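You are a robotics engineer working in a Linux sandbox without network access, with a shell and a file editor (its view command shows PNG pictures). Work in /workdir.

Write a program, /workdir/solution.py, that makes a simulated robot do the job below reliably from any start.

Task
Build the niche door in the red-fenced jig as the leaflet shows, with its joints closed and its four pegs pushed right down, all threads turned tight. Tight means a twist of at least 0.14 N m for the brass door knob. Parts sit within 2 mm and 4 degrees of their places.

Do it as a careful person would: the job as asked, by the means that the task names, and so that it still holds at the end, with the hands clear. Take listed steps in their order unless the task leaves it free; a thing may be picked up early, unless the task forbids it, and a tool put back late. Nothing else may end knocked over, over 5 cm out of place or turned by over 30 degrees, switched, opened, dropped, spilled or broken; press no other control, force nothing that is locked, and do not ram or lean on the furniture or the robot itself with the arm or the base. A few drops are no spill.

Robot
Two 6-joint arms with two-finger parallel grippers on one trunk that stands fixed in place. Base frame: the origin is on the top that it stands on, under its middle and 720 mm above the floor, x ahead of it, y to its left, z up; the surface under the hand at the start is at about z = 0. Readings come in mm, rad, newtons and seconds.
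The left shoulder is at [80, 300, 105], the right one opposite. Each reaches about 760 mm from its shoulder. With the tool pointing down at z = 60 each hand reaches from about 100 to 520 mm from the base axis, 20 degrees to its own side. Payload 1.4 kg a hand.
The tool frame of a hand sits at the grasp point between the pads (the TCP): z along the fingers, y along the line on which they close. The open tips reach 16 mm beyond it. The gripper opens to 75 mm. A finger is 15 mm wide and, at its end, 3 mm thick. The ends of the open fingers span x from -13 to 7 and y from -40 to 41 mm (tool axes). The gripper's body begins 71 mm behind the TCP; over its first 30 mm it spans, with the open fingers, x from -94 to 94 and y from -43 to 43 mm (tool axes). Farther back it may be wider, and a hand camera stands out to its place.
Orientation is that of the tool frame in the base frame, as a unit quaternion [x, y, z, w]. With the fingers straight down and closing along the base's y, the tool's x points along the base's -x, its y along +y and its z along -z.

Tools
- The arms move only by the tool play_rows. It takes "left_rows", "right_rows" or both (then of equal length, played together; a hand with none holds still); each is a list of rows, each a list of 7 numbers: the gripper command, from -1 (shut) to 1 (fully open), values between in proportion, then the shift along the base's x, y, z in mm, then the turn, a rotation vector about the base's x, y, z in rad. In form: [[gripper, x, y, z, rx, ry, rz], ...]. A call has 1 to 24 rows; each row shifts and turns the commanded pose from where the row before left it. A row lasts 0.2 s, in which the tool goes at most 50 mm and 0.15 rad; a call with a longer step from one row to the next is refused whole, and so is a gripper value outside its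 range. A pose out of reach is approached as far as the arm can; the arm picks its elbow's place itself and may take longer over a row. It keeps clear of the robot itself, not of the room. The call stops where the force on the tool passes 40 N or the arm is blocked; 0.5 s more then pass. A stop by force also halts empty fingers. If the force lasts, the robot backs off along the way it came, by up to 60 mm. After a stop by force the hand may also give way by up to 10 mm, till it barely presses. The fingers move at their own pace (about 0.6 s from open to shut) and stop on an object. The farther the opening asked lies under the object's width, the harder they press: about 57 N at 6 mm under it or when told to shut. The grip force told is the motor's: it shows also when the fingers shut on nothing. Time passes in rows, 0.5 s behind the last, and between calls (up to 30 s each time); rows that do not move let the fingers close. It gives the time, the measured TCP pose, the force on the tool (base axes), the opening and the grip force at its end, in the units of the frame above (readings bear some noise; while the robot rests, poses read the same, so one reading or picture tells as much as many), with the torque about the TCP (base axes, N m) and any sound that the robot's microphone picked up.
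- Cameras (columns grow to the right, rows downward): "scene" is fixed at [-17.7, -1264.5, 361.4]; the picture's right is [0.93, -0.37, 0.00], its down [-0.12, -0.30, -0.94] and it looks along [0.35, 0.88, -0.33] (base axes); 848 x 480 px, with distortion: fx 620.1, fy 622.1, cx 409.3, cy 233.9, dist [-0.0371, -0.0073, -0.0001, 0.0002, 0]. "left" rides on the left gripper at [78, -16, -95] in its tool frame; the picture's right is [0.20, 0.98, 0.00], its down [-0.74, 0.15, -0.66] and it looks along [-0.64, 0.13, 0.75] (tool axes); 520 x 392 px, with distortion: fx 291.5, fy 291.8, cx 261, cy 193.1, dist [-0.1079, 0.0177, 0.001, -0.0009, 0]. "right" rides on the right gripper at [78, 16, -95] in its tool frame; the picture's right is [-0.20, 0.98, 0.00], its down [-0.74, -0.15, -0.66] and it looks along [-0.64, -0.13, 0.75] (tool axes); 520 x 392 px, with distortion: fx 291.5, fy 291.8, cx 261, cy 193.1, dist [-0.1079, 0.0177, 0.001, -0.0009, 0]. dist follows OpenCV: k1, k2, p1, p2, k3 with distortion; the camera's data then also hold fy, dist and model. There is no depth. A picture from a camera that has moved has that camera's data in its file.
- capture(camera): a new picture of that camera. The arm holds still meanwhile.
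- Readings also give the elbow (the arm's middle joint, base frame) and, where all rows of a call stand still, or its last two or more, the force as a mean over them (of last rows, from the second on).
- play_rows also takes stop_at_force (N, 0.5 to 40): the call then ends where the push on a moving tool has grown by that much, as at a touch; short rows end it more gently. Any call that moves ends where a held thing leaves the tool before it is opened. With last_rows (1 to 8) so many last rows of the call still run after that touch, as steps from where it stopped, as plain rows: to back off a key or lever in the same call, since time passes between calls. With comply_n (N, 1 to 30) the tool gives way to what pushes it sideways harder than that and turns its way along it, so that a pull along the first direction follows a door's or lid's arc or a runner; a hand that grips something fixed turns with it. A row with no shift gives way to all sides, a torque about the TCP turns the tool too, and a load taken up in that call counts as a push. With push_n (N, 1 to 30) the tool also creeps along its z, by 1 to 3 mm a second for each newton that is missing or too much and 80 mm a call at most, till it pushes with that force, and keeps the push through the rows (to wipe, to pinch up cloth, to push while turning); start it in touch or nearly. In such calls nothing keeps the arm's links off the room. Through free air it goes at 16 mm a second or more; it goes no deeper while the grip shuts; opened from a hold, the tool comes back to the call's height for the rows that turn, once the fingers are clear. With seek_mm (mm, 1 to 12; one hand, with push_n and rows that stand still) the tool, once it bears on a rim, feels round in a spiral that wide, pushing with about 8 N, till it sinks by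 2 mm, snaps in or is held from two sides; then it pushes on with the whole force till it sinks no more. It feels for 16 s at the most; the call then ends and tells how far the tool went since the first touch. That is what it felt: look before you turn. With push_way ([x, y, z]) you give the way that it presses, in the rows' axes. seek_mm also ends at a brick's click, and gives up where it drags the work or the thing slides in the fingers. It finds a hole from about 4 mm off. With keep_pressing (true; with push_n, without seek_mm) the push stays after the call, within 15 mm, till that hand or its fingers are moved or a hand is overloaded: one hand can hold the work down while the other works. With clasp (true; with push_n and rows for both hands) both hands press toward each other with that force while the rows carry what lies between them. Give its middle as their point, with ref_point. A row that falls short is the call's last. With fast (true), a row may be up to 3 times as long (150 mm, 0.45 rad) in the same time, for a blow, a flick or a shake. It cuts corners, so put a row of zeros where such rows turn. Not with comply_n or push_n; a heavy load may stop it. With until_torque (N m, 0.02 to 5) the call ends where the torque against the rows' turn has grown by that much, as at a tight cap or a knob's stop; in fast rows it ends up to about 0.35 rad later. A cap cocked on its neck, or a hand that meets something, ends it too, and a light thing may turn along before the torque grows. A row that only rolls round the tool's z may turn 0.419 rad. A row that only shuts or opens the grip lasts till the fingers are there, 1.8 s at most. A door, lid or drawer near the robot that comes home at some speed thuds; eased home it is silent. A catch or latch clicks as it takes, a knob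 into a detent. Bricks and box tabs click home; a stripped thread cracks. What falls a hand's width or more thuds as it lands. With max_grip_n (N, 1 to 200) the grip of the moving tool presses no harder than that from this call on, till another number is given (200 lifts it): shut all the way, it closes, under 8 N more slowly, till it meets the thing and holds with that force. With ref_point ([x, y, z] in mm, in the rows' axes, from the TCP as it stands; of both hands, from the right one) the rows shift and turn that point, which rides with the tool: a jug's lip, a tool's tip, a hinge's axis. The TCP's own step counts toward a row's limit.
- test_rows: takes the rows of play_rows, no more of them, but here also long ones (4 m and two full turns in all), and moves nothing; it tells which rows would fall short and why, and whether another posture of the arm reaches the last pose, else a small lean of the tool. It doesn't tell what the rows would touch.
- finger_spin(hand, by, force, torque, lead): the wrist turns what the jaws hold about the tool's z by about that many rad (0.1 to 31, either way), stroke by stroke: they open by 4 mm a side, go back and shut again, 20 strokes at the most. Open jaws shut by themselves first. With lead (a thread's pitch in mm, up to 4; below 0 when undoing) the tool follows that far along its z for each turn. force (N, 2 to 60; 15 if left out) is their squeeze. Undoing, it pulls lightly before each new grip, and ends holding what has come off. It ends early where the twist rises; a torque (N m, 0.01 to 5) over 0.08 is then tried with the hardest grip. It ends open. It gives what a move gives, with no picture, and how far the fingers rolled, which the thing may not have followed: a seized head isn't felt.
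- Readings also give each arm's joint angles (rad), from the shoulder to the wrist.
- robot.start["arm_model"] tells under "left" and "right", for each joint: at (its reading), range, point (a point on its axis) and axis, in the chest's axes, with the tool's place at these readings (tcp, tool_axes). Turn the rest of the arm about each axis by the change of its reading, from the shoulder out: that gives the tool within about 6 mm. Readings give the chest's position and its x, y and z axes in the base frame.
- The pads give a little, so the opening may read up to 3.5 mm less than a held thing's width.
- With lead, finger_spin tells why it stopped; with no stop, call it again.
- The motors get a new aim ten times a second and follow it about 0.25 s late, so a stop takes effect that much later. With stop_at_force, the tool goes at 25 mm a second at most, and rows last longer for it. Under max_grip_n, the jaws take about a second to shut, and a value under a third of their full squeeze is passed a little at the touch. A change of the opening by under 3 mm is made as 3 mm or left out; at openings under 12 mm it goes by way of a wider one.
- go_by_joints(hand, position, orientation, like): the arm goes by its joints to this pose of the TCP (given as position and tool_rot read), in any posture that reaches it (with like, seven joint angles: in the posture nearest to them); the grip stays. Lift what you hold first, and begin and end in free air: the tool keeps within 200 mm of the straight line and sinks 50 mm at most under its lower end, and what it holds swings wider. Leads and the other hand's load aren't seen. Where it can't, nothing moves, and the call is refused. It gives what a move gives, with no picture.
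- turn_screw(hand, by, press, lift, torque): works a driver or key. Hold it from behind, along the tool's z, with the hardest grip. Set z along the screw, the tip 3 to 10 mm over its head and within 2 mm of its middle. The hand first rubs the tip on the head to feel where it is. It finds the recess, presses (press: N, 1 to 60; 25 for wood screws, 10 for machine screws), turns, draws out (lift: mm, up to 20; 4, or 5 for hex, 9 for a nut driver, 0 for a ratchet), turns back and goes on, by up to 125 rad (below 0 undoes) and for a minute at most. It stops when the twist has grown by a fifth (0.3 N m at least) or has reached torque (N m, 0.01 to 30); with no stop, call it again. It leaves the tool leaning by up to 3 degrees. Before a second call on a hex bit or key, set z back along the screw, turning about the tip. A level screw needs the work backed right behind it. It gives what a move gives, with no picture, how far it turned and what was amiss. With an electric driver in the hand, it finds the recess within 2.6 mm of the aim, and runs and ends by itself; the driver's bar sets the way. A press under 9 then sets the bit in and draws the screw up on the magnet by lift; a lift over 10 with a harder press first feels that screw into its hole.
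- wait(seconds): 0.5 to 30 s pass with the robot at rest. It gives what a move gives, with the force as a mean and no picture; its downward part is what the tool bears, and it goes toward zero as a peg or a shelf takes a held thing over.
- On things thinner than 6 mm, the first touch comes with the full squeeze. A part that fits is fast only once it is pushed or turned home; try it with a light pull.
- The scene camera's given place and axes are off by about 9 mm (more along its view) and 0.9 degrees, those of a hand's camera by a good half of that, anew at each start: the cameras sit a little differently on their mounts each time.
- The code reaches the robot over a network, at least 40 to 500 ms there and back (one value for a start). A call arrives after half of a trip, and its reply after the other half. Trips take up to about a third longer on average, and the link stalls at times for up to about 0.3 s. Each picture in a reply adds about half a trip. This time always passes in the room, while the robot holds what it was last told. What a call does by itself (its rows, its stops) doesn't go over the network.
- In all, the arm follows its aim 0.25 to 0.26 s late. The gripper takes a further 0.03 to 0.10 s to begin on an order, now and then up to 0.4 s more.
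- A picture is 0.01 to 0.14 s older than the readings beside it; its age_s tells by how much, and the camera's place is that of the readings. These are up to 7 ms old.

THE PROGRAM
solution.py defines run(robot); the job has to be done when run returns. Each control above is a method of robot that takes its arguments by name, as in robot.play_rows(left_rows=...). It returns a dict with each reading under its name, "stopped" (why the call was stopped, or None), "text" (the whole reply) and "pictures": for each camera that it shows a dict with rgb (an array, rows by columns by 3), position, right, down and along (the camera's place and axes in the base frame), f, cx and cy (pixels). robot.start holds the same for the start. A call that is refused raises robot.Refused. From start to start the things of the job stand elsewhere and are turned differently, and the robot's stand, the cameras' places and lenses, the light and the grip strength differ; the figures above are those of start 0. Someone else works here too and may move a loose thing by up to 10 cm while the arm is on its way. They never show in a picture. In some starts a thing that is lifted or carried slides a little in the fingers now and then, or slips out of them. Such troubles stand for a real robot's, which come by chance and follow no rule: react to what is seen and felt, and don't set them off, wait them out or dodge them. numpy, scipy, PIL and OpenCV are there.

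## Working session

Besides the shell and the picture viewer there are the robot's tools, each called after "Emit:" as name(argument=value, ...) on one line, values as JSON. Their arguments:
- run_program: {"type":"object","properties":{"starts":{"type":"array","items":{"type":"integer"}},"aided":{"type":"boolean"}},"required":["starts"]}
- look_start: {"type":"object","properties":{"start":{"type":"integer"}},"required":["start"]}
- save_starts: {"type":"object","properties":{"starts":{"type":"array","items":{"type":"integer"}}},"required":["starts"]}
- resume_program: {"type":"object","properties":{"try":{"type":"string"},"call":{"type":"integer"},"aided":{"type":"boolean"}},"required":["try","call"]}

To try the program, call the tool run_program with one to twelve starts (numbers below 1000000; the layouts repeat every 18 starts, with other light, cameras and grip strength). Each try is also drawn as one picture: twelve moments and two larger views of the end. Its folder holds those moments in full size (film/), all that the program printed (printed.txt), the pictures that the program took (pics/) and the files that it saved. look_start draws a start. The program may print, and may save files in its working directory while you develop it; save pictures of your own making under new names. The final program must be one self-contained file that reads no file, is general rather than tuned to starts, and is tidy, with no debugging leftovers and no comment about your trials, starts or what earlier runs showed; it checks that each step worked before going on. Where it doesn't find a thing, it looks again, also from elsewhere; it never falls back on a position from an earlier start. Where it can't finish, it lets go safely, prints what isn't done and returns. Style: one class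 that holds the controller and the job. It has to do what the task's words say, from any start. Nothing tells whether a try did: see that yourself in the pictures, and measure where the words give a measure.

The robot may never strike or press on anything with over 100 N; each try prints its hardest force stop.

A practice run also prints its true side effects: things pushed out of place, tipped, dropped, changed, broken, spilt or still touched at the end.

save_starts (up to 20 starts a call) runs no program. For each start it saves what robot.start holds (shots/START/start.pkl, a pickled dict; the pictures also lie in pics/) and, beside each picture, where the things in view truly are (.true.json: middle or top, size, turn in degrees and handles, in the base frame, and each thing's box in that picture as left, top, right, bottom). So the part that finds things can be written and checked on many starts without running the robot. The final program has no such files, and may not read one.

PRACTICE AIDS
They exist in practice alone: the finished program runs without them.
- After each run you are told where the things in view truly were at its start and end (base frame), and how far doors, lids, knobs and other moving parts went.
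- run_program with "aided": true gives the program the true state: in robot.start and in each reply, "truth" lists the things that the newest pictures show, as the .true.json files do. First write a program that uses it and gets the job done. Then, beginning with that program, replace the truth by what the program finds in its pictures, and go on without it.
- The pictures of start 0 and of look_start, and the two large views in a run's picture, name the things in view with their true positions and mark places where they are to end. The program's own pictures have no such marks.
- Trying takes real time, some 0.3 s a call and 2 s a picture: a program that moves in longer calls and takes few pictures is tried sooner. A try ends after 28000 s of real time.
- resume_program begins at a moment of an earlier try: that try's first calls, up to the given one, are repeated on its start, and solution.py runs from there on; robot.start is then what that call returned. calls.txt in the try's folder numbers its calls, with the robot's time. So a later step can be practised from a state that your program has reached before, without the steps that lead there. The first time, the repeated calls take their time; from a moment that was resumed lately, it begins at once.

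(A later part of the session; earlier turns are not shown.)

```bash
cd /workdir; cat dev/p1_geometry.py dev/p2_shapes.py
```

```text
"""Builds the niche door in its jig, guided by the two hand cameras.

Lengths are in mm and poses are 4x4 matrices in the base frame. One Kalman filter holds the arms' errors,
the cameras' mounts and the pose of every part; each picture refines it by fitting the edges of solid models.
"""
from functools import cache
from types import SimpleNamespace as Record

import cv2
import numpy as np
from scipy.optimize import least_squares, linprog
from scipy.spatial import ConvexHull
from scipy.spatial.transform import Rotation

HANDS = ("left", "right")
UP = np.array([0.0, 0.0, 1.0])


# ---------------------------------------------------------------- poses

def unit(v):
    return v / (np.linalg.norm(v, axis=-1, keepdims=True) + 1e-12)


def size(v):
    return np.linalg.norm(v, axis=-1)


def pose(position=(0, 0, 0), turn=(0, 0, 0)):
    """Poses from positions and rotation vectors."""
    position, turn = np.broadcast_arrays(np.asarray(position, float), np.asarray(turn, float))
    out = np.zeros(position.shape[:-1] + (4, 4))
    out[..., :3, :3] = Rotation.from_rotvec(turn.reshape(-1, 3).copy()).as_matrix().reshape(out[..., :3, :3].shape)
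    out[..., :3, 3] = position
    out[..., 3, 3] = 1
    return out


def frame(position, axes):
    return pose(position, Rotation.from_matrix(np.transpose(axes)).as_rotvec())


def flat(x=0.0, y=0.0, z=0.0, yaw=0.0):
    """Level poses; yaw in degrees."""
    x, y, z, yaw = np.broadcast_arrays(x, y, z, yaw)
    return pose(np.stack([x, y, z], -1), np.radians(yaw)[..., None] * UP)


def about(axis, degrees):
    return pose(turn=np.radians(np.asarray(degrees, float))[..., None] * np.eye(3)[axis])


def pointing(x, y, z, yaw=0.0, pitch=0.0, roll=0.0):
    """Tool poses: fingers down, the camera facing along yaw, the tips swung forward by pitch."""
    return flat(x, y, z, yaw) @ about(0, roll) @ about(1, 180.0 - np.asarray(pitch))


def inv(T):
    return np.linalg.inv(T)


def carry(T, points):
    return np.asarray(points, float) @ np.swapaxes(T[..., :3, :3], -1, -2) + T[..., None, :3, 3]


def spot(T, point):
    return T[..., :3, :3] @ np.asarray(point, float) + T[..., :3, 3]


def moved(T, step):
    """T shifted by step[:3] and turned about its own origin by step[3:], in base axes."""
    step = np.asarray(step, float)
    out = pose(turn=step[..., 3:] if step.shape[-1] == 6 else np.zeros_like(step)) @ T
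    out[..., :3, 3] = T[..., :3, 3] + step[..., :3]
    return out


def between(A, B):
    """The step that moves A to B."""
    turn = B[..., :3, :3] @ np.swapaxes(A[..., :3, :3], -1, -2)
    turn = Rotation.from_matrix(turn.reshape(-1, 3, 3)).as_rotvec().reshape(turn.shape[:-1])
    return np.concatenate([B[..., :3, 3] - A[..., :3, 3], turn], -1)


def rigid_link(lever):
    """How a small step of a body moves a frame that is fixed to it at the end of a lever."""
    link = np.eye(6)
    link[:3, 3:] = np.cross(lever, np.eye(3))
    return link


def heading(T):
    return np.degrees(np.arctan2(T[..., 1, 0], T[..., 0, 0]))


def wrap(degrees):
    return (degrees + 180) % 360 - 180


def spread(shift, turn):
    """Six standard deviations from mm and degrees."""
    return np.r_[np.broadcast_to(shift, 3), np.radians(np.broadcast_to(turn, 3))]


def combinations(*values):
    return [v.ravel() for v in np.meshgrid(*values, indexing="ij")]


# ---------------------------------------------------------------- arms

JOINTS = [0, 1, 3, 4, 5, 6]
# An arm's errors: joint offsets, joint flex per N m, base shift and tilt, and the slack of the present posture.
ERROR_MEAN = np.r_[np.zeros(6), 0, 1e-3, 7e-4, 0.0115, 0.005, 0, np.zeros(12)]
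SLACK = spread(0.5, 0.14)
STIFFNESS = np.array([80e3, 80e3, 80e3, 11e3, 11e3, 10e3])
ERROR_SPREAD = np.r_[np.radians([0.7, 0.9, 0.9, 2.2, 1.2, 2.2]), 0, 3e-4, 5e-4, 2e-3, 2e-3, 0,
                     spread((9, 4, 3), 0.7), SLACK]


def arm_geometry(model, chest):
    points = carry(chest, np.array(model["point"])[JOINTS])
    axes = unit(np.array(model["axis"])[JOINTS]) @ chest[:3, :3].T
    tool = chest @ frame(model["tcp"], model["tool_axes"])
    wrist = points[5] + axes[5] * ((points[4] - points[5]) @ axes[5])
    arm = Record(at=np.array(model["at"])[JOINTS], limits=np.array(model["range"])[JOINTS], points=points, axes=axes,
                 tool=tool, wrist=spot(inv(tool), wrist), shoulder=size((points[1] - points[0])[:2]),
                 links=size(np.diff([*points[1:4], wrist], axis=0)), base=points[0] * [1, 1, 0],
                 masses=[(1, points[1:3].mean(0), 1.4), (2, points[2:4].mean(0), 1.0), (3, points[3:5].mean(0), 0.45),
                         (4, points[5], 0.4), (5, spot(tool, (-44, 0, -90)), 0.7)])
    arm.zero = link_angles(arm, tool)
    arm.signs = np.sign(link_angles(arm, forward(arm, arm.at + 0.05)[-1]) - arm.zero)
    arm.limits[2, 0] = arm.at[2] - arm.zero[2] + 0.3
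    return arm


def forward(arm, q):
    """How each of the six links has moved at joint angles q, followed by the tool's pose."""
    chain, T = [], np.eye(4)
    for i in range(6):
        turn = pose(turn=(q[..., i, None] - arm.at[i]) * arm.axes[i])
        turn[..., :3, 3] = arm.points[i] - turn[..., :3, :3] @ arm.points[i]
        T = T @ turn
        chain.append(T)
    return chain + [T @ arm.tool]


def link_angles(arm, T):
    """Closed-form posture for tool poses, elbow up; the elbow is straight where they are out of reach."""
    wrist = spot(T, arm.wrist) - arm.base - arm.points[1, 2] * UP
    out = unit(wrist * [1, 1, 0])
    side, z = np.cross(UP, out), T[..., :3, 2]
    lean = np.arctan2((z * out).sum(-1), -z[..., 2])
    r = size(wrist[..., :2]) - arm.shoulder - arm.links[2] * np.sin(lean)
    h = wrist[..., 2] + arm.links[2] * np.cos(lean)
    a, b = arm.links[:2]
    elbow = np.arccos(np.clip((r * r + h * h - a * a - b * b) / (2 * a * b), -1, 1))
    upper = np.arctan2(r, h) - np.arctan2(b * np.sin(elbow), a + b * np.cos(elbow))
    back = unit(np.cross(side, z))
    roll = np.arctan2((T[..., :3, 1] * back).sum(-1), (T[..., :3, 0] * back).sum(-1))
    return np.stack([np.arctan2(out[..., 1], out[..., 0]), upper, elbow, np.pi - lean - upper - elbow,
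                     np.arcsin(np.clip((z * side).sum(-1), -1, 1)), roll], -1)


def inverse(arm, T):
    return arm.at + arm.signs * (link_angles(arm, T) - arm.zero)


def joint_errors(arm, q, error):
    chain, torque = forward(arm, q), np.zeros(np.shape(q))
    for j in range(1, 5):
        for link, centre, mass in arm.masses[j - 1:]:
            lever = (spot(chain[link], centre) - spot(chain[j], arm.points[j])) / 1000
            torque[..., j] += (np.cross(lever, -9.81 * mass * UP) * (chain[j][..., :3, :3] @ arm.axes[j])).sum(-1)
    return error[..., :6] + error[..., 6:12] * torque


def base_error(arm, error):
    return pose(arm.points[0] + error[..., 12:15], error[..., 15:18]) @ pose(-arm.points[0])


def true_tool(arm, error):
    """Where the tool really is at the arm's present readings."""
    bent = forward(arm, arm.q + joint_errors(arm, arm.q, error))[-1]
    T = moved(arm.read, between(forward(arm, arm.q)[-1], bent))
    return moved(base_error(arm, error) @ T, error[..., 18:])


def posture(arm, T):
    """The joint readings at which the tool really is at T."""
    q = inverse(arm, inv(base_error(arm, arm.error)) @ moved(T, -arm.error[18:]))
    return q - joint_errors(arm, q, arm.error)


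def within_limits(arm, q, T):
    """The posture q for a tool pose T, or else the nearest that the joints allow: the tool tilts rather than shifts."""
    low, high = arm.limits.T + [[0.03], [-0.03]]
    if ((low < q) & (q < high)).all():
        return q
    wanted = inv(base_error(arm, arm.error)) @ moved(T, -arm.error[18:])
    return least_squares(lambda q: between(forward(arm, q + joint_errors(arm, q, arm.error))[-1], wanted) / spread(1, 3),
                         np.clip(q, low + 0.01, high - 0.01), bounds=(low, high), max_nfev=20).x


def strain(arm, q, force):
    """How far the soft joints must be commanded beyond q for the fingertips to press with a force."""
    tips = spot(forward(arm, q[:, None] + 1e-5 * np.eye(7, 6))[-1], (0, 0, 9))
    return (tips[:, :6] - tips[:, 6:]) / 1e-5 @ force / STIFFNESS


def leeway(arm, T):
    """How far, in rad, the joints stay from their limits with the tool at T."""
    q = inverse(arm, inv(base_error(arm, arm.error)) @ T) - arm.error[:6]
    return np.minimum(q - arm.limits[:, 0], arm.limits[:, 1] - q).min(-1)


# ---------------------------------------------------------------- solid models

TABLE, PLATE, FENCE, PINE, OAK, WALNUT, BRASS, HOLE, STEEL, PAPER, GROOVE, BEAD = range(12)
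COLOURS = np.array([(105, 126, 147), (82, 85, 88), (175, 65, 50), (230, 200, 145), (205, 155, 92), (125, 75, 50),
                    (125, 92, 25), (70, 52, 30), (170, 170, 170), (240, 238, 230), (120, 88, 50),
                    (170, 122, 72)], float)
PLATE_TOP, RACK_TOP, RACK_DEPTH = 12.0, 17.7, 11.7


def box(x, y, z):
    return np.stack(combinations(x, y, z), 1).astype(float)


def lathe(profile, x=0.0, y=0.0, sides=16):
    angles = np.arange(sides) * 2 * np.pi / sides
    return np.array([(x + r * np.cos(a), y + r * np.sin(a), z) for r, z in profile for a in angles])


def holes(x, y, z, radius=5.1):
    return [(lathe([(radius, z - 0.5), (radius, z + 0.02)], side * x, y, 12), HOLE) for side in (-1, 1)]


def make_shape(solids, gap=3.0):
    """A model from convex solids (corners, material), with sample points along all of their edges."""
    pieces, samples = [], []
    for corners, material in solids:
        hull = ConvexHull(corners)
        faces = hull.equations
        distinct = [i for i in range(len(faces)) if not (faces[:i, :3] @ faces[i, :3] > 1 - 1e-7).any()]
        centre = (corners.min(0) + corners.max(0)) / 2
        pieces.append(Record(corners=corners, faces=faces[distinct], material=material, centre=centre,
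                             radius=size(corners - centre).max()))
        for i, neighbours in enumerate(hull.neighbors):
            for k, j in enumerate(neighbours):
                a, b = corners[np.delete(hull.simplices[i], k)]
                if j > i and faces[i, :3] @ faces[j, :3] < 1 - 1e-7 and size(b - a) > 0.8:
                    count = max(1, int(size(b - a) / gap))
                    samples += [(a + (b - a) * t, unit(b - a), faces[i, :3], faces[j, :3], [material] * 3)
                                for t in (np.arange(count) + 0.5) / count]
    samples = np.array(samples)
    buried = [(samples[:, 0] @ piece.faces[:, :3].T + piece.faces[:, 3]).max(1) < -0.01 for piece in pieces]
    points, tangents, face_a, face_b, materials = np.swapaxes(samples[~np.any(buried, axis=0)], 0, 1)
    return Record(solids=pieces, points=points, tangents=tangents, face_a=face_a, face_b=face_b,
                  thin=materials[:, 0] == BEAD)


def jig_shape():
    outline = [(126.1, 23.7), (141.9, 23.7), (141.9, -157.4), (131.1, -157.4), (126.1, -142.4)]
    fences = [np.array([(side * x, y, z) for x, y in outline for z in (PLATE_TOP, 18.6)]) for side in (-1, 1)]
    fences.append(box((-141.9, 141.9), (22.75, 44), (PLATE_TOP, 18.6)))
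    plates = [box((-144.5, 144.5), (-286.4, 51.7), (0, PLATE_TOP)), box((82, 118), (87.3, 278.8), (0, RACK_TOP))]
    return make_shape([(c, PLATE) for c in plates] + [(c, FENCE) for c in fences], 4.0)


def stile_shape(studded):
    solids = [(box((-125, 125), (-22.5, 22.5), (0, 19)), PINE)] + holes(103, 6.5, 19)
    if studded:
        solids += [(box(side * np.array([87.7, 119.3]), (22, 22.52), (5.7, 13.3)), GROOVE) for side in (-1, 1)]
        return make_shape(solids + [(lathe([(3, 19), (3, 30)], sides=10), STEEL)])
    return make_shape(solids + [(box((-119.3, 119.3), (22, 22.52), (5.7, 13.3)), GROOVE)])


def rail_shape():
    return make_shape([(box((-75.2, 75.2), (-22.5, 22.5), (0, 19)), PINE),
                       (box((-107, 107), (-16.6, 14.6), (6, 13)), PINE),
                       (box((-75.1, 75.1), (22, 22.52), (5.7, 13.3)), GROOVE)] + holes(91.3, -1, 13, 5.25))


def slat_shape():
    body = np.vstack([box((-79.7, 79.7), (-27.5, 22.1), (0, 14.5)), box((-79.7, 79.7), (-26, 20.6), (16,))])
    tongue = np.vstack([box((-85.5, 85.5), (-21.5, 25.4), (6, 13)), box((-85.5, 85.5), (27.4,), (8, 11))])
    beads = [(box((-79, 79), (y - 0.55, y + 0.55), (15.5, 16.02)), BEAD) for y in (9.0, 15.15)]
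    return make_shape([(body, OAK), (tongue, OAK), (box((-79.6, 79.6), (-27.52, -27), (0, 13.3)), GROOVE)] + beads)


def leaflet_shape():
    """The leaning board, in slices so that it also serves as an obstacle; its foot runs along y."""
    slices = [box((0, 3), (-210, 210), (low, low + 26)) for low in np.arange(10) * 26]
    return make_shape([(corners + corners[:, 2:] * [0.578, 0, 0] + 5.1 * UP, PAPER) for corners in slices], 8.0)


SHAPES = {
    "jig": jig_shape(), "grooved stile": stile_shape(False), "studded stile": stile_shape(True),
    "rail": rail_shape(), "slat": slat_shape(), "leaflet": leaflet_shape(),
    "peg": make_shape([(lathe([(3.7, 0), (5, 1.3), (5, 34.7), (3.7, 36)]), WALNUT)], 2.0),
    "knob": make_shape([(lathe([(10, 0), (10, 1.2), (6, 5)], sides=24), BRASS), (lathe([(6, 4), (6, 10)]), BRASS),
                        (lathe([(6, 9), (15, 17.7), (15, 24), (12, 26.3), (7, 27.6), (2, 28)], sides=24), BRASS)], 2.0),
}

# Cross-sections of a finger: (x, z) of its back and of its front edge, and its thickness.
FINGER_SECTIONS = [((-8.5, 12), (6.5, 16), 2), ((-18, 0), (7, 0), 4.5), ((-29, -15), (7.4, -15), 6.9),
                   ((-56, -52), (8, -52), 22), ((-61, -68), (7, -68), 23.5)]


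def finger_sections(opening):
    return [[np.array([(x, side * (opening / 2 + y), z) for x, z in (back, front) for y in (0, thick)])
             for back, front, thick in FINGER_SECTIONS] for side in (-1, 1)]


def finger_outline(opening):
    """The open fingers' silhouette as the hand camera sees it, dark against the background."""
    lines = [((6.4, 1.68, 15.8), (7.4, 6.61, -15.4), 14, 1), ((7.4, 6.61, -15.4), (8.3, 20.15, -49.9), 20, 1),
             ((-7.75, -0.31, 11.8), (-44.1, 0.56, -36.3), 24, -1), ((6.4, 1.68, 15.8), (2.15, 0, 14.7), 1, -1)]
    rows = []
    for side in (-1, 1):
        for a, b, count, sign in lines:
            a, b = (np.array([a, b]) + [0, opening / 2, 0]) * [1, side, 1]
            rows += [(a + (b - a) * t, unit(b - a), np.full(3, -50.0 * side * sign))
                     for t in (np.arange(count) + 1) / (count + 1)]
    points, tangents, contrast = np.swapaxes(rows, 0, 1)
    return Record(solids=[], points=points, tangents=tangents, contrast=contrast, thin=np.zeros(len(points)))


def hand_points(opening):
    """Points on the fingers, the gripper's body and its camera, in the tool frame."""
    sections = [s for finger in finger_sections(opening) for s in finger]
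    return np.vstack(sections + [box((-94, -44, 6, 50, 94), (-43, 0, 43), (-71, -115))])


def nominal_mount(hand):
    side = 1 if hand == "left" else -1
    return frame((77.6, -16.3 * side, -94.3), [(0.2027 * side, 0.9792, 0), (-0.7375, 0.153 * side, -0.6576),
                                               (-0.6435, 0.133 * side, 0.7534)])
```

```bash
cd /workdir; cat dev/p3_vision.py
```

```text
# ---------------------------------------------------------------- edge fitting

def pixels(lens, xy):
    """Pixel positions of normalised image points."""
    x, y = xy[..., 0], xy[..., 1]
    k1, k2, p1, p2 = lens["dist"][:4]
    r = x * x + y * y
    gain = 1 + r * (k1 + r * k2)
    return np.stack([lens["f"] * (x * gain + 2 * p1 * x * y + p2 * (r + 2 * x * x)) + lens["cx"],
                     lens["fy"] * (y * gain + p1 * (r + 2 * y * y) + 2 * p2 * x * y) + lens["cy"]], -1)


def sample(image, uv, outside=0):
    uv = uv.astype(np.float32)
    return cv2.remap(image, uv[..., 0], uv[..., 1], cv2.INTER_LINEAR, borderValue=outside)


def unmasked(lens, mount, opening):
    """1 where a hand camera looks past its own gripper."""
    mask = np.zeros(lens["rgb"].shape[:2], np.uint8)
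    hulls = [box((-61, 8), np.array([-1, 1]) * max(31 + opening / 2, 51), (-100, -62))]
    hulls += [np.vstack(pair) for finger in finger_sections(opening) for pair in zip(finger, finger[1:])]
    for corners in hulls:
        seen = carry(inv(mount), corners)
        xy = seen[:, :2] / seen[:, 2:]
        xy = xy[ConvexHull(xy).vertices]
        xy = np.vstack([np.linspace(a, b, 6) for a, b in zip(xy, np.roll(xy, -1, 0))])
        cv2.fillPoly(mask, [np.round(pixels(lens, np.clip(xy, -1.2, 1.2))).astype(np.int32)], 1)
    return 1 - cv2.dilate(mask, cv2.getStructuringElement(cv2.MORPH_ELLIPSE, (5, 5))).astype(np.float32)


def cast(origin, rays, scene):
    """Distance and expected colour of what each ray hits in a scene of (shape, pose) on the table."""
    distance = np.where(rays[:, 2] < -1e-3, -origin[2] / np.minimum(rays[:, 2], -1e-3), 1e6)
    material, facing_up = np.full(len(rays), TABLE), np.ones(len(rays))
    for shape, T in scene:
        start, local = (origin - T[:3, 3]) @ T[:3, :3], rays @ T[:3, :3]
        for solid in shape.solids:
            away = solid.centre - start
            along = local @ away
            near = np.flatnonzero((away @ away - along ** 2 < solid.radius ** 2) & (along - solid.radius < distance))
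            if not len(near):
                continue
            slope = local[near] @ solid.faces[:, :3].T + 1e-12
            crossing = -(solid.faces[:, :3] @ start + solid.faces[:, 3]) / slope
            entries = np.where(slope < 0, crossing, -1e9)
            entry = entries.max(1)
            hit = (entry < np.where(slope > 0, crossing, 1e9).min(1)) & (entry > 0) & (entry < distance[near])
            distance[near[hit]], material[near[hit]] = entry[hit], solid.material
            facing_up[near[hit]] = solid.faces[entries.argmax(1)[hit], :3] @ T[2, :3]
    return distance, COLOURS[material] * (0.62 + 0.38 * np.clip(facing_up, 0, 1))[:, None]


def image_edges(camera, points, tangents):
    """Depth, normalised image point and image normal of edge points."""
    seen, along = (points - camera[:3, 3]) @ camera[:3, :3], tangents @ camera[:3, :3]
    depth = np.maximum(seen[:, 2:], 1.0)
    xy = seen[:, :2] / depth
    return depth, xy, unit((along[:, :2] - xy * along[:, 2:])[:, ::-1] * [-1, 1])


def visible_edges(view, camera, shape, T, scene):
    """Indices of a shape's edge points that should show, and the step in colour expected across each."""
    if not shape.solids:
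        return np.arange(len(shape.points)), shape.contrast
    origin, points = camera[:3, 3], carry(T, shape.points)
    toward = (origin - points) @ T[:3, :3]
    a, b = (shape.face_a * toward).sum(1), (shape.face_b * toward).sum(1)
    sharp = (a * b < 0) | ((a > 0) & (b > 0) & ((shape.face_a * shape.face_b).sum(1) < 0.55))
    depth, xy, normals = image_edges(camera, points, shape.tangents @ T[:3, :3].T)
    free = sample(view.free, pixels(view.lens, np.clip(xy, -2, 2))[None])[0] > 0.99
    shown = np.flatnonzero(sharp & free & (depth[:, 0] > 30) & (size(xy) < 1.35))
    beside = xy[shown] + np.array([-1.6, -0.15, 0.15, 1.6])[:, None, None] * normals[shown] / view.lens["f"]
    beside = beside.reshape(-1, 2)
    distance, colour = cast(origin, unit(np.c_[beside, np.ones(len(beside))]) @ camera[:3, :3].T, scene)
    distance, colour = distance.reshape(4, -1), colour.reshape(4, -1, 3)
    step = colour[2] - colour[1]
    keep = (unit(colour[3] - colour[0]) * unit(step)).sum(1) > 0.9
    keep |= shape.thin[shown] & (depth[shown, 0] < 450)
    keep &= (np.abs(distance[1:3].min(0) - size(points[shown] - origin)) < 2) & (size(step) > 15)
    # Where both sides show their different hues, their real brightness counts, shadows and all.
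    if len(shown):
        seen = sample(view.image, pixels(view.lens, xy[shown] + np.array([-4, 4])[:, None, None] * normals[shown] / view.lens["f"]))
        hues = unit(colour[1:3])
        lit = ((unit(seen) * hues).sum(2).min(0) > 0.988) & (hues.prod(0).sum(1) < 0.975)
        step[lit] = (seen[1] - seen[0])[lit]
    # An outline that is darker than its background is told from its shadow by hue more than by brightness.
    inward = np.where(distance[1] > distance[2], 1.0, -1.0)[:, None]
    background = unit(np.where(inward > 0, colour[1], colour[2]))
    step -= 0.6 * inward * background * np.minimum((inward * step * background).sum(1, keepdims=True), 0)
    return shown[keep], step[keep]


def match_edges(view, xy, normals, contrast, reach):
    """Searches each normal for the expected step in colour; gives the points found and their weights."""
    steps = np.arange(-np.ceil(reach.max()) - 3, np.ceil(reach.max()) + 3.1, 0.5)
    uv = pixels(view.lens, xy[:, None] + steps[:, None] * normals[:, None] / view.lens["f"])
    profile = np.einsum("nsc,nc->ns", sample(view.image, uv), unit(contrast))
    slope = (profile[:, 4:] + profile[:, 3:-1] - profile[:, 1:-3] - profile[:, :-4]) / 2
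    free = sample(view.free, uv) > 0.99
    steps, share = steps[2:-2], slope / size(contrast)[:, None]
    peak = free[:, 4:] & free[:, :-4] & (slope > 4) & (share > 0.12)
    peak[:, 1:-1] &= (slope[:, 1:-1] >= slope[:, 2:]) & (slope[:, 1:-1] > slope[:, :-2])
    peak[:, [0, -1]] = False
    score = peak * np.minimum(share, 0.7) * np.exp(-0.5 * (1.5 * steps / reach[:, None]) ** 2)
    rows, best = np.arange(len(xy)), np.clip(score.argmax(1), 1, len(steps) - 2)
    a, b, c = (slope[rows, best + k] for k in (-1, 0, 1))
    found = score[rows, best] > 1e-3
    offset = found * (steps[best] + 0.25 * (a - c) / np.minimum(a - 2 * b + c, -1e-6))
    return xy + normals * offset[:, None] / view.lens["f"], found * np.clip(b / 40, 0, 1)


def linearise(view, poses, owner, points, tangents):
    """Image points and normals of edge points, and how they move, in pixels, with the camera and the bodies."""
    camera, turns = poses[0], poses[owner, :3, :3]
    levers = np.einsum("nij,nj->ni", turns, points)
    points = levers + poses[owner, :3, 3]
    depth, xy, normals = image_edges(camera, points, np.einsum("nij,nj->ni", turns, tangents))
    slope = (np.c_[normals, -(normals * xy).sum(1)] * view.lens["f"] / depth) @ camera[:3, :3].T
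    jacobian = np.zeros((len(points), len(poses), 6))
    jacobian[:, 0] = -np.c_[slope, np.cross(points - camera[:3, 3], slope)]
    jacobian[np.arange(len(points)), owner] = np.c_[slope, np.cross(levers, slope)]
    return xy, normals, jacobian.reshape(len(points), -1)


def fit_edges(view, poses, shapes, scenery, prior, start):
    """Fits the camera (poses[0]) and the shapes (the other poses) to a picture, under a Gaussian prior."""
    step, eye, widest = start, np.eye(len(prior)), np.inf
    for limit in (30, 22, 15, 10, 6, 4, 2.5, 2):
        if limit > 1.6 * widest + 2.5:
            continue
        now = moved(poses, step.reshape(-1, 6))
        scene = list(zip(shapes, now[1:])) + scenery
        shown = [visible_edges(view, now[0], shape, T, scene) for shape, T in zip(shapes, now[1:])]
        shown, contrast = zip(*shown)
        owner = np.concatenate([np.full(len(index), k + 1) for k, index in enumerate(shown)])
        if len(owner) < 8:
            return None
        points, tangents, thin = (np.concatenate([vars(shape)[name][index] for shape, index in zip(shapes, shown)])
                                  for name in ("points", "tangents", "thin"))
        xy, normals, jacobian = linearise(view, now, owner, points, tangents)
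        doubt = 3 * np.sqrt(((jacobian @ prior) * jacobian).sum(1))
        widest, reach = doubt.max(), np.clip(doubt, 2, limit)
        targets, weights = match_edges(view, xy, normals, np.vstack(contrast), reach)
        # Blur widens a thin line.
        targets -= normals * (0.6 * thin * np.sign(np.vstack(contrast).sum(1)) / view.lens["f"])[:, None]
        scale = np.maximum(0.4, reach / 5)
        for _ in range(3):
            xy, normals, jacobian = linearise(view, moved(poses, step.reshape(-1, 6)), owner, points, tangents)
            miss = ((xy - targets) * normals).sum(1) * view.lens["f"]
            trust = weights / (scale ** 2 + miss ** 2) / 4
            information = jacobian.T @ (jacobian * trust[:, None])
            pull = np.linalg.solve(eye + information @ prior, information @ step - jacobian.T @ (trust * miss))
            step = prior @ pull
    miss /= np.maximum(1, 0.6 * size(jacobian[:, :3]))
    good, axis = (weights > 0) & (np.abs(miss) < 1), np.abs(tangents).argmax(1)
    counts, shares = np.bincount(owner, minlength=len(poses))[1:], np.zeros(len(shapes))
    for k in np.flatnonzero(counts):
        own = owner == k + 1
        crosswise = own & (axis != np.bincount(axis[own]).argmax())
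        shares[k] = min(good[own].mean(), good[crosswise].mean() + 0.15 if crosswise.sum() >= 8 else 1)
    return Record(poses=moved(poses, step.reshape(-1, 6)), pull=pull, counts=counts, shares=shares, xy=xy, good=good,
                  support=(2 * good * np.exp(-1.5 * miss ** 2) - 1).sum() - pull @ step / 2, surprise=pull @ step,
                  gain=np.linalg.solve(eye + information @ prior, information))


# ---------------------------------------------------------------- first guesses

MAP_ORIGIN, MAP_CELL, MAP_SIZE = np.array([-150.0, -1100.0]), 2.0, (525, 1100)
CELL, UNSEEN = 4.0, -99.0
GROUND = np.stack(np.meshgrid(np.arange(20, 780, CELL), np.arange(-1020, 1020, CELL), indexing="ij"), -1)
# Things as seen from above, in layers: a colour, the heights at which it shows, and its outline as boxes.
FOOTPRINTS = {
    "jig": [("wood", (19, 29), [(-125, 125, -22.5, 22.5)]),
            ("red", (18,), [(-142, 142, 23, 44), (-146, -122, -157, 23), (122, 146, -157, 23)])],
    "leaflet": [("white", (5,), [(0, 14, -210, 210)])],
    "studded stile": [("wood", (5, 17), [(-125, 125, -22.5, 22.5)])],
    "rail": [("wood", (7, 14), [(-75, 75, -22.5, 22.5), (-107, 107, -15.5, 15.5)])],
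    "slat": [("wood", (5, 14), [(-83, 83, -27, 27)])],
}
BOARDS = ("studded stile", "rail", "slat")


def balanced(rgb):
    """A hand camera's picture without its colour cast, judged by the grey body of the gripper."""
    grey = rgb[-45:-5, 215:305].mean((0, 1)) + 3
    return (rgb * (grey.mean() / grey) ** 0.65).astype(np.float32)


def colour_masks(image):
    logs = np.log(cv2.GaussianBlur(image, (0, 0), 0.8) + 3)
    warm, red, light = logs[..., 0] - logs[..., 2], logs[..., 0] - logs[..., 1], np.exp(logs.mean(-1))
    return {"red": red > 0.45, "wood": (warm > 0.16) & (red < 0.45),
            "white": (np.abs(warm - 0.03) < 0.19) & (light > 140),
            "walnut": (warm > 0.1) & (red > 0.4 * warm) & (red < 0.45) & (light < 105),
            "brass": (warm > 0.6) & (red < 0.27 * warm)}


def project(lens, camera, points):
    """Pixel positions of points; far outside the picture where the camera cannot see them."""
    seen = (points - camera[:3, 3]) @ camera[:3, :3]
    xy = seen[..., :2] / np.maximum(seen[..., 2:], 1.0)
    return np.where(size(xy)[..., None] < 1.4, pixels(lens, np.clip(xy, -2, 2)), UNSEEN)


def sight_lines(lens, camera, uv):
    matrix = np.array([[lens["f"], 0, lens["cx"]], [0, lens["fy"], lens["cy"]], [0, 0, 1]])
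    xy = cv2.undistortPoints(np.array(uv, float)[:, None], matrix, np.array(lens["dist"], float))[:, 0]
    return unit(np.c_[xy, np.ones(len(xy))]) @ camera[:3, :3].T


@cache
def template(kind, layer, yaw):
    """Weights that reward a layer's colour inside its outline and any other colour just around it."""
    boxes = FOOTPRINTS[kind][layer][2]
    half = int(size(np.abs(boxes).max(0)[[1, 2]]) / CELL) + 5
    cells = np.stack(np.meshgrid(*[np.arange(-half, half + 1) * CELL] * 2, indexing="ij"), -1)
    x, y = np.moveaxis(cells @ flat(yaw=yaw)[:2, :2], -1, 0)
    away = np.min([np.max([x0 - x, x - x1, y0 - y, y - y1], axis=0) for x0, x1, y0, y1 in boxes], axis=0)
    inside, around = away < -1, (away > 1) & (away < 13) & ((kind != "leaflet") | (x < 0) | (np.abs(y) > 210))
    return (inside / inside.sum() - around / around.sum()).astype(np.float32)


def height_at(heights, points):
    cells = np.clip(((points[..., :2] - MAP_ORIGIN) / MAP_CELL + 0.5).astype(int), 0, np.array(MAP_SIZE) - 1)
    return heights[cells[..., 0], cells[..., 1]]


def resting_poses(kind, T, heights):
    """A board at T: level on the table or the plate, and also propped on whatever else lies under it."""
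    corners = SHAPES[kind].solids[0].corners
    under = np.stack(combinations(*np.linspace(corners.min(0) + 4, corners.max(0) - 4, 25).T[:2]), 1)
    levels = height_at(heights, carry(T, np.insert(under, 2, 0, 1)))
    slope_x, slope_y, level = linprog([0, 0, 1], -np.insert(under, 2, 1, 1), -levels, bounds=(None, None)).x
    poses = [moved(T, PLATE_TOP * (np.median(levels) >= PLATE_TOP) * UP)]
    return poses + [T @ pose(level * UP, np.arctan([slope_y, -slope_x, 0]))] * int(abs(level - poses[0][2, 3]) > 1)


def footprint_guesses(view, kind, heights):
    """Poses at which a thing's footprint matches the unexplained colours of a view."""
    plans, ground = [], np.minimum(height_at(heights, GROUND), PLATE_TOP * (kind in BOARDS))
    for colour, levels, _ in FOOTPRINTS[kind]:
        signs = np.where(view.masks[colour], 1, -1).astype(np.float32) * view.unexplained
        plans.append(np.min([sample(signs, project(view.lens, view.camera, np.dstack([GROUND, ground + z])))
                             for z in levels], axis=0) * (size(GROUND - view.camera[:2, 3]) < 720))
    marked = np.argwhere(plans[-1] > 0.5)
    if len(marked) < 100:
        return
    crop = tuple(slice(max(low - 40, 0), high + 40) for low, high in zip(marked.min(0), marked.max(0)))
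    yaws = range(0, 180 if kind in BOARDS else 360, 4)
    scores = np.mean([[cv2.filter2D(plan[crop], -1, template(kind, layer, yaw), borderType=cv2.BORDER_CONSTANT)
                       for yaw in yaws] for layer, plan in enumerate(plans)], axis=0)
    best = scores.max(0)
    for _ in range(4 if kind in BOARDS else 1):
        i, j = np.unravel_index(best.argmax(), best.shape)
        if best[i, j] > (0.35 if kind == "jig" else 0.9):
            T = flat(*GROUND[crop][i, j], 0, yaws[scores[:, i, j].argmax()])
            poses = [P @ flat(yaw=yaw) for P in resting_poses(kind, T, heights) for yaw in (0, 180)] if kind in BOARDS else [T]
            yield Record(kind=kind, view=view, score=best[i, j], centre=spot(poses[-1], 10 * UP), poses=poses)
            best[(np.abs((GROUND[crop] - T[:2, 3]) @ T[:2, :2]) < (130, 35)).all(-1)] = 0


def blob_guesses(view, kind, heights):
    """Poses at which a peg or the knob, standing or lying, would explain a blob of its colour."""
    mask = view.masks["walnut" if kind == "peg" else "wood"] & (view.unexplained > 0.5)
    _, labels, stats, centres = cv2.connectedComponentsWithStats(mask.astype(np.uint8))
    origin = view.camera[:3, 3]
    for label in np.flatnonzero(stats[1:, 4] > 20) + 1:
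        blob = labels == label
        along = cv2.PCACompute(np.argwhere(blob)[:, ::-1].astype(float), None)[1][0]
        rays = sight_lines(view.lens, view.camera, centres[label] + np.outer([0, 1], along))
        ray, (dx, dy, _) = rays[0], np.diff(rays / rays[:, 2:], axis=0)[0]
        area = stats[label, 4] * ((origin[2] - 15) / ray[2] / view.lens["f"]) ** 2 * (ray @ view.camera[:3, 2]) ** 3
        fitting = 70 < area < 600 if kind == "peg" else 350 < area < 1300 and view.masks["brass"][blob].mean() > 0.25
        if ray[2] > -0.3 or not fitting:
            continue
        wide, narrow = (cv2.dilate(blob.astype(np.uint8), np.ones((width, width))) for width in (9, 5))
        alone = (view.unexplained * ~view.masks["wood"])[wide > narrow].mean()
        lying = flat(yaw=np.degrees(np.arctan2(dy, dx))) @ about(1, 90)
        poses = []
        for level in (0, PLATE_TOP, 16, RACK_TOP, 19, 28, 31):
            for turn, height in [(np.eye(4), 18), (lying, 5)][:1 + (kind == "peg")]:
                sunk = RACK_DEPTH * (level == RACK_TOP and height == 18)
                centre = origin + ray * (level + height - sunk / 2 - origin[2]) / ray[2]
                if abs(height_at(heights, centre) - level) < 0.5 and (np.abs(centre[:2] - (400, 0)) < (380, 980)).all():
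                    poses.append(pose(centre - sunk / 2 * UP) @ turn @ pose(-18 * UP))
        if poses and alone > 0.3:
            yield Record(kind=kind, view=view, score=alone - ray[2], centre=spot(poses[0], 18 * UP), poses=poses)
```

```bash
cd /workdir; cat dev/p4_class.py
```

```text
# ---------------------------------------------------------------- the job

WIDTHS = {"rail": 45.0, "studded stile": 45.0, "slat": 55.0, "peg": 10.0, "knob": 30.0}
TIP_HEIGHTS = {"rail": 8.7, "studded stile": 4.0, "slat": 3.0, "peg": 22.0, "knob": 9.0}
GRIP_SPANS = {"rail": 70.0, "studded stile": 90.0, "slat": 60.0}
ROUND = ("peg", "knob")
# How much of its way a board is pushed, when the fingers have no more room beside it.
PUSHED = {"rail": 13.0, "studded stile": 15.0, "slat": 20.0}
GRIP_ROOM = 20.0
LIGHT_GRIP, TURNING_GRIP, TIGHT = 8.0, 20.0, 0.45
SHUT = -0.97
REGRIP_COST = 4.5
# Where the cameras look from, about each arm's base: radius, height, pitch, and bearings toward the arm's own side.
RINGS = [(220, 180, 8, (87, 52, 17, -17, -52)), (280, 200, 17, (-65, -35, 0, 35, 70, 100)),
         (170, 140, 0, (100, 70, 35, 0, -35, -70))]
STILE_PLACES = {"grooved stile": flat(yaw=180), "studded stile": flat(0, -195)}
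LYING = pose((-18, 0, 5)) @ about(1, 90)
RESTING = spread((1.5, 1.5, 0.1), (0.05, 0.05, 1.0))


def mouth_of(board, place):
    """How far from its place a board first meets what it slides into."""
    return -200.2 - place[1, 3] if board.kind == "slat" else -32.0


def doubt_of(kind, T, mm):
    """The spread of a resting pose T that is known to about so many mm; a board may be propped on something."""
    propped = kind in BOARDS and min(abs(T[2, 3]), abs(T[2, 3] - PLATE_TOP)) + 100 * size(T[2, :2]) > 1.5
    tilt = 1.5 if propped else 0.05
    return spread((mm, mm, 2 * tilt), (tilt, tilt, min(mm, 6) * (2 if kind == "peg" else 0.5)))


def tip_depth(pitch):
    """How far the fingertips lie below the TCP."""
    cos, sin = np.cos(np.radians(pitch)), np.sin(np.radians(pitch))
    return np.maximum(15.8 * cos + 6.4 * sin, 11.8 * cos - 8.5 * sin)


def grip_poses(x, yaw, pitch, height):
    """Tool poses with the pads over x and the fingertips at a height."""
    poses = pointing(x, 0, 0, yaw, pitch) @ pose((0, 0, -9))
    poses[:, 2, 3] = height + tip_depth(pitch)
    return poses


class DoorBuilder:
    """Holds the estimate of the scene, the arms' controller and the steps of the job."""

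    def __init__(self, robot):
        self.robot, self.reading = robot, robot.start
        self.random = np.random.default_rng(0)
        self.covariance, self.arms, self.bodies = np.zeros((0, 0)), {}, []
        chest = frame(robot.start["chest position"], robot.start["chest axes"])
        for hand in HANDS:
            arm = self.arms[hand] = arm_geometry(robot.start["arm_model"][hand], chest)
            arm.error, arm.slot = ERROR_MEAN.copy(), self.allot(ERROR_SPREAD)
            arm.grip, arm.read, arm.aim, arm.anchored = 1.0, arm.tool, None, 0
            arm.camera = self.new_body("camera", nominal_mount(hand), spread((5.5, 3, 5), 0.7), hand)
            self.take_reading(hand, robot.start)
        self.jig, self.grooved, self.studded, self.knob, self.leaflet = (
            self.new_body(kind) for kind in ("jig", "grooved stile", "studded stile", "knob", "leaflet"))
        self.rails, self.slats, self.pegs = (
            [self.new_body(kind) for _ in range(count)] for kind, count in (("rail", 2), ("slat", 3), ("peg", 4)))
        self.trial, self.table_span, self.steps = self.new_body("trial"), None, self.leaflet_steps()
        self.troubles = (RuntimeError, robot.Refused)

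    # ---- the estimate

    def allot(self, deviations):
        used = len(self.covariance)
        self.covariance = np.pad(self.covariance, (0, len(deviations)))
        self.covariance[used:, used:] = np.diag(deviations ** 2)
        return np.arange(used, len(self.covariance))

    def new_body(self, kind, T=None, deviations=np.zeros(6), holder=None):
        """A body's T is its pose in its holder's tool frame, else in the base frame; None until it is found."""
        self.bodies.append(Record(kind=kind, shape=SHAPES.get(kind), T=T, holder=holder, slot=self.allot(deviations),
                                  fitted=False))
        return self.bodies[-1]

    def assume(self, body, T, deviations, holder=None):
        body.T, body.holder = T, holder
        self.covariance[body.slot] = self.covariance[:, body.slot] = 0
        self.loosen(body.slot, deviations)

    def loosen(self, slot, deviations):
        self.covariance[slot, slot] += deviations ** 2

    def loosen_together(self, bodies, deviations):
        """Allows for bodies having shifted and turned as one."""
        centre = np.mean([body.T[:3, 3] for body in bodies], axis=0)
        slots = np.concatenate([body.slot for body in bodies])
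        links = np.vstack([rigid_link(body.T[:3, 3] - centre) for body in bodies]) * deviations
        self.covariance[np.ix_(slots, slots)] += links @ links.T

    def attach(self, body, T, base, deviations):
        """Assumes a body at T that shares the uncertainty of the base that it sits in."""
        link, body.T, body.holder = rigid_link(T[:3, 3] - base.T[:3, 3]), T, None
        self.covariance[body.slot] = link @ self.covariance[base.slot]
        self.covariance[:, body.slot] = self.covariance[:, base.slot] @ link.T
        self.loosen(body.slot, deviations)

    def take_reading(self, hand, reading):
        """Moves an arm's estimate to a reading; what was known of its slack fades with the distance."""
        arm = self.arms[hand]
        read = pose(reading[hand + "_position"], Rotation.from_quat(reading[hand + "_tool_rot"]).as_rotvec())
        step, slack = between(arm.read, read), arm.slot[18:]
        kept = np.exp(-(size(step[:3]) + 200 * size(step[3:])) / 60)
        arm.error[18:] *= kept
        self.covariance[slack] *= kept
        self.covariance[:, slack] *= kept
        self.loosen(arm.slot, np.r_[0.01 * ERROR_SPREAD[:18], SLACK] * np.sqrt(1 - kept ** 2))
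        arm.read, arm.q = read, np.array(reading[hand + "_joint angles"])[JOINTS]
        arm.opening, arm.force = reading[hand + "_grip_width"], np.array(reading[hand + "_ft_force"])
        arm.torque = np.array(reading[hand + "_torque"])

    def tool(self, hand):
        return true_tool(self.arms[hand], self.arms[hand].error)

    def where(self, body):
        return body.T if body.holder is None else self.tool(body.holder) @ body.T

    def known(self):
        return [body for body in self.bodies if body.T is not None and body.shape and body.shape.solids]

    def held(self, hand):
        return next((body for body in self.known() if body.holder == hand), None)

    def sensitivity(self, body):
        """How a body's pose in the base frame depends on the filter's state."""
        rows = np.zeros((6, len(self.covariance)))
        rows[:, body.slot] = np.eye(6)
        if body.holder:
            arm, tool = self.arms[body.holder], self.tool(body.holder)
            nudged = true_tool(arm, arm.error + 1e-5 * np.eye(len(arm.error))) @ body.T
            rows[:, arm.slot] = between(tool @ body.T, nudged).T / 1e-5
            rows[:, body.slot] = np.kron(np.eye(2), tool[:3, :3])
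        return rows

    def fit(self, view, bodies, starts=1, guess=None):
        """The best fit of these bodies to a view, from one or several starts; the first may be guessed to lie elsewhere."""
        members = [self.arms[view.hand].camera] + bodies
        poses = np.array([self.where(body) for body in members])
        rows = np.vstack([self.sensitivity(body) for body in members])
        prior = rows @ self.covariance @ rows.T + np.diag(np.tile(spread(0.1, 0.04), len(members)) ** 2)
        scenery = [(body.shape, self.where(body)) for body in self.known() if not any(body is b for b in bodies)]
        best = None
        for attempt in range(starts):
            start = np.linalg.cholesky(prior) @ self.random.normal(size=len(prior)) * (attempt > 0)
            if guess is not None:
                seen = np.eye(6, len(prior), 6)
                seen[:, :6] = -rigid_link(poses[1, :3, 3] - poses[0, :3, 3])
                miss = between(poses[1], guess) - seen @ start
                start += prior @ seen.T @ np.linalg.solve(seen @ prior @ seen.T + np.diag(spread(4, 2) ** 2), miss)
            fit = fit_edges(view, poses, [body.shape for body in bodies], scenery, prior, start)
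            if fit:
                fit.rows, fit.bodies = rows, bodies
                best = fit if best is None or fit.support > best.support else best
                if (best.shares >= 0.75)[best.counts > 0].all():
                    break
        return best

    def accept(self, fit):
        link = self.covariance @ fit.rows.T
        change = link @ fit.pull
        self.covariance -= link @ fit.gain @ link.T
        self.covariance = (self.covariance + self.covariance.T) / 2
        for arm in self.arms.values():
            arm.error += change[arm.slot]
        for body in self.bodies:
            if body.T is not None:
                body.T = moved(body.T, change[body.slot])

    def make_view(self, hand, picture, reading):
        free = unmasked(picture, self.arms[hand].camera.T, reading[hand + "_grip_width"])
        image = balanced(picture["rgb"])
        return Record(hand=hand, lens=picture, reading=reading, image=image, masks=colour_masks(image), free=free)

    def calibrate_mount(self, hand, picture):
        """Finds where the camera sits on the hand from the outline of the open fingers."""
        fingers = self.new_body("fingers", np.eye(4), holder=hand)
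        fingers.shape = finger_outline(self.arms[hand].opening)
        view = self.make_view(hand, picture, self.reading)
        view.free[:] = 1
        fit = self.fit(view, [fingers], starts=12)
        if fit and fit.shares[0] > 0.6:
            self.accept(fit)
            return True
        return False

    def study(self, view, starts=1):
        """Refines the estimate with a view; gives the bodies that it confirms."""
        self.take_reading(view.hand, view.reading)
        camera = self.where(self.arms[view.hand].camera)
        scene = [(body.shape, self.where(body)) for body in self.known()]
        bodies = [body for body, (shape, T) in zip(self.known(), scene)
                  if len(visible_edges(view, camera, shape, T, scene)[0]) >= (8 if body.holder else 12)]
        while bodies:
            fit = self.fit(view, bodies, starts)
            if fit is None:
                break
            if fit.shares.min() >= 0.5:
                self.accept(fit)
                return bodies
            bodies = [body for body, share in zip(bodies, fit.shares) if share >= 0.5 or share > fit.shares.min() + 0.2]
        return []

    def capture(self, hand):
        return self.make_view(hand, self.robot.capture(camera=hand)["pictures"][hand], self.reading)

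    def look(self, hand, part=None, starts=1):
        """Takes a picture and learns from it; tells whether it confirms the part."""
        return any(part is None or body is part for body in self.study(self.capture(hand), starts))

    # ---- room to move

    def heights(self, without=None, margin=4.0):
        """A map of how high things stand on the table, widened by a margin."""
        heights = np.zeros(MAP_SIZE, np.float32)
        solids = [carry(body.T, solid.corners) for body in self.known() if body is not without and not body.holder
                  for solid in body.shape.solids]
        solids += [lathe([(radius, top)], *arm.base[:2]) for arm in self.arms.values()
                   for radius, top in ((75, 8), (50, 130))]
        for corners in sorted(solids, key=lambda c: c[:, 2].max()):
            cells = np.round((corners[:, :2] - MAP_ORIGIN) / MAP_CELL).astype(np.int32)[:, ::-1]
            cv2.fillConvexPoly(heights, cv2.convexHull(cells.copy()), float(corners[:, 2].max()))
        width = 2 * int(margin / MAP_CELL) + 1
        return cv2.dilate(heights, cv2.getStructuringElement(cv2.MORPH_ELLIPSE, (width, width)))

    def clearance(self, hand, tools, opening, heights, load=None):
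        """How far the hand, its wrist and what it carries stay above everything, at these tool poses."""
        arm, points = self.arms[hand], hand_points(opening)
        if load:
            points = np.vstack([points, carry(load.T, load.shape.points[::5])])
        wrist, z = spot(tools, arm.wrist), tools[..., :3, 2]
        side = np.cross(UP, unit((wrist - arm.base) * [1, 1, 0]))
        motor = [wrist + 115 * unit(np.cross(z, side)) + 30 * (z + k * side) for k in (-1, 1)]
        points = np.concatenate([carry(tools, points), np.stack(motor, -2)], -2)
        return (points[..., 2] - height_at(heights, points)).min(-1)

    # ---- motion

    def note(self, reply):
        self.reading = {**self.reading, **reply}
        for hand in HANDS:
            self.take_reading(hand, self.reading)
        return reply["stopped"] or ("out of reach" if "out of reach" in reply.get("text", "") else None)

    def play(self, hand, steps, **options):
        """Plays steps of the commanded pose."""
        rows = [[self.arms[hand].grip, *map(float, step)] for step in steps]
        for first in range(0, len(rows), 24):
            stopped = self.note(self.robot.play_rows(**{hand + "_rows": rows[first:first + 24]}, **options))
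            if stopped or self.dropped(hand):
                self.arms[hand].aim = None
                raise RuntimeError(f"the {hand} arm was stopped: {stopped or 'it lost its load'}")

    def dropped(self, hand):
        load = self.held(hand)
        return load is not None and self.arms[hand].opening < WIDTHS[load.kind] - 6

    def press(self, hand, *path, force=np.zeros(3), stride=6.0):
        """Follows a path in touch with things, pressing with a force where they hold the tool to the path."""
        arm = self.arms[hand]
        aims = posture(arm, np.array([self.tool(hand), *path]))
        aims[1:] = [within_limits(arm, q, T) for q, T in zip(aims[1:], path)]
        aims[1:] += strain(arm, aims[1:], force)
        aims[0] = aims[0] if arm.aim is None else arm.aim
        reads = forward(arm, aims)[-1]
        steps = between(reads[:-1], reads[1:])
        parts = np.maximum(size(steps[:, :3]) / stride, size(steps[:, 3:]) / 0.12).astype(int) + 1
        arm.aim = aims[-1]
        self.play(hand, np.repeat(steps / parts[:, None], parts, axis=0))

    def glide(self, hand, *path, stride=20.0):
        """Moves through free air."""
        self.press(hand, *path, stride=stride)
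        self.arms[hand].aim = None

    def settle(self, hand, target, within=1.0):
        """Goes to a pose close by and takes out what the soft joints leave over; False if something is in the way."""
        free = self.arms[hand].force
        for attempt in range(4):
            miss = between(self.tool(hand), target)
            if size(miss[:3]) < within and size(miss[3:]) < np.radians(0.4 * within):
                break
            self.glide(hand, moved(target, -0.25 * miss * (attempt > 0)), stride=8.0)
            if self.arms[hand].force[2] - free[2] > 4.5 and self.tool(hand)[2, 3] > target[2, 3] + 2:
                return False
        return True

    def travel(self, hand, target):
        """Goes up as far as needed, across by the joints, and down to the target."""
        arm, load, start = self.arms[hand], self.held(hand), self.tool(hand)
        heights, opening = np.maximum(self.heights(margin=10), 30), 37.5 * (arm.grip + 1)
        opening = arm.opening if load else max(opening, arm.opening)
        for level in np.arange(min(start[2, 3], target[2, 3]), 260, 8):
            ends = np.array([moved(T, max(level - T[2, 3], 0) * UP) for T in (start, target)])
            first, last = inverse(arm, ends)
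            count = int(max(np.abs(last - first) / [0.06, 0.06, 0.09, 0.1, 0.1, 0.1])) + 2
            path = forward(arm, np.linspace(first, last, count))[-1]
            path[:, 2, 3] = np.linspace(*ends[:, 2, 3], count)
            path[[0, -1]] = ends
            dense = np.concatenate([moved(path[:-1], t * between(path[:-1], path[1:])) for t in (0, 0.33, 0.67, 1)])
            if self.clearance(hand, dense, opening, heights, load).min() > 12:
                self.glide(hand, *path, target, stride=28.0 if load else 40.0)
                return
        raise RuntimeError(f"the {hand} arm has no free way")

    def set_opening(self, hand, opening, force=200):
        self.arms[hand].grip = float(np.clip(opening / 37.5 - 1, -1, 1))
        self.play(hand, np.zeros((1, 6)), max_grip_n=force)

    def park(self, hand):
        arm, yaw = self.arms[hand], 80.0 if hand == "left" else -80.0
        target = flat(*arm.base, yaw) @ pointing(210, 0, 130, 0, 5)
        if size(between(self.tool(hand), target)[:3]) > 30:
            self.travel(hand, target)

    def take_turn(self, hand):
        """Gets the other arm out of this one's way."""
        self.park(HANDS[1 - HANDS.index(hand)])
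```

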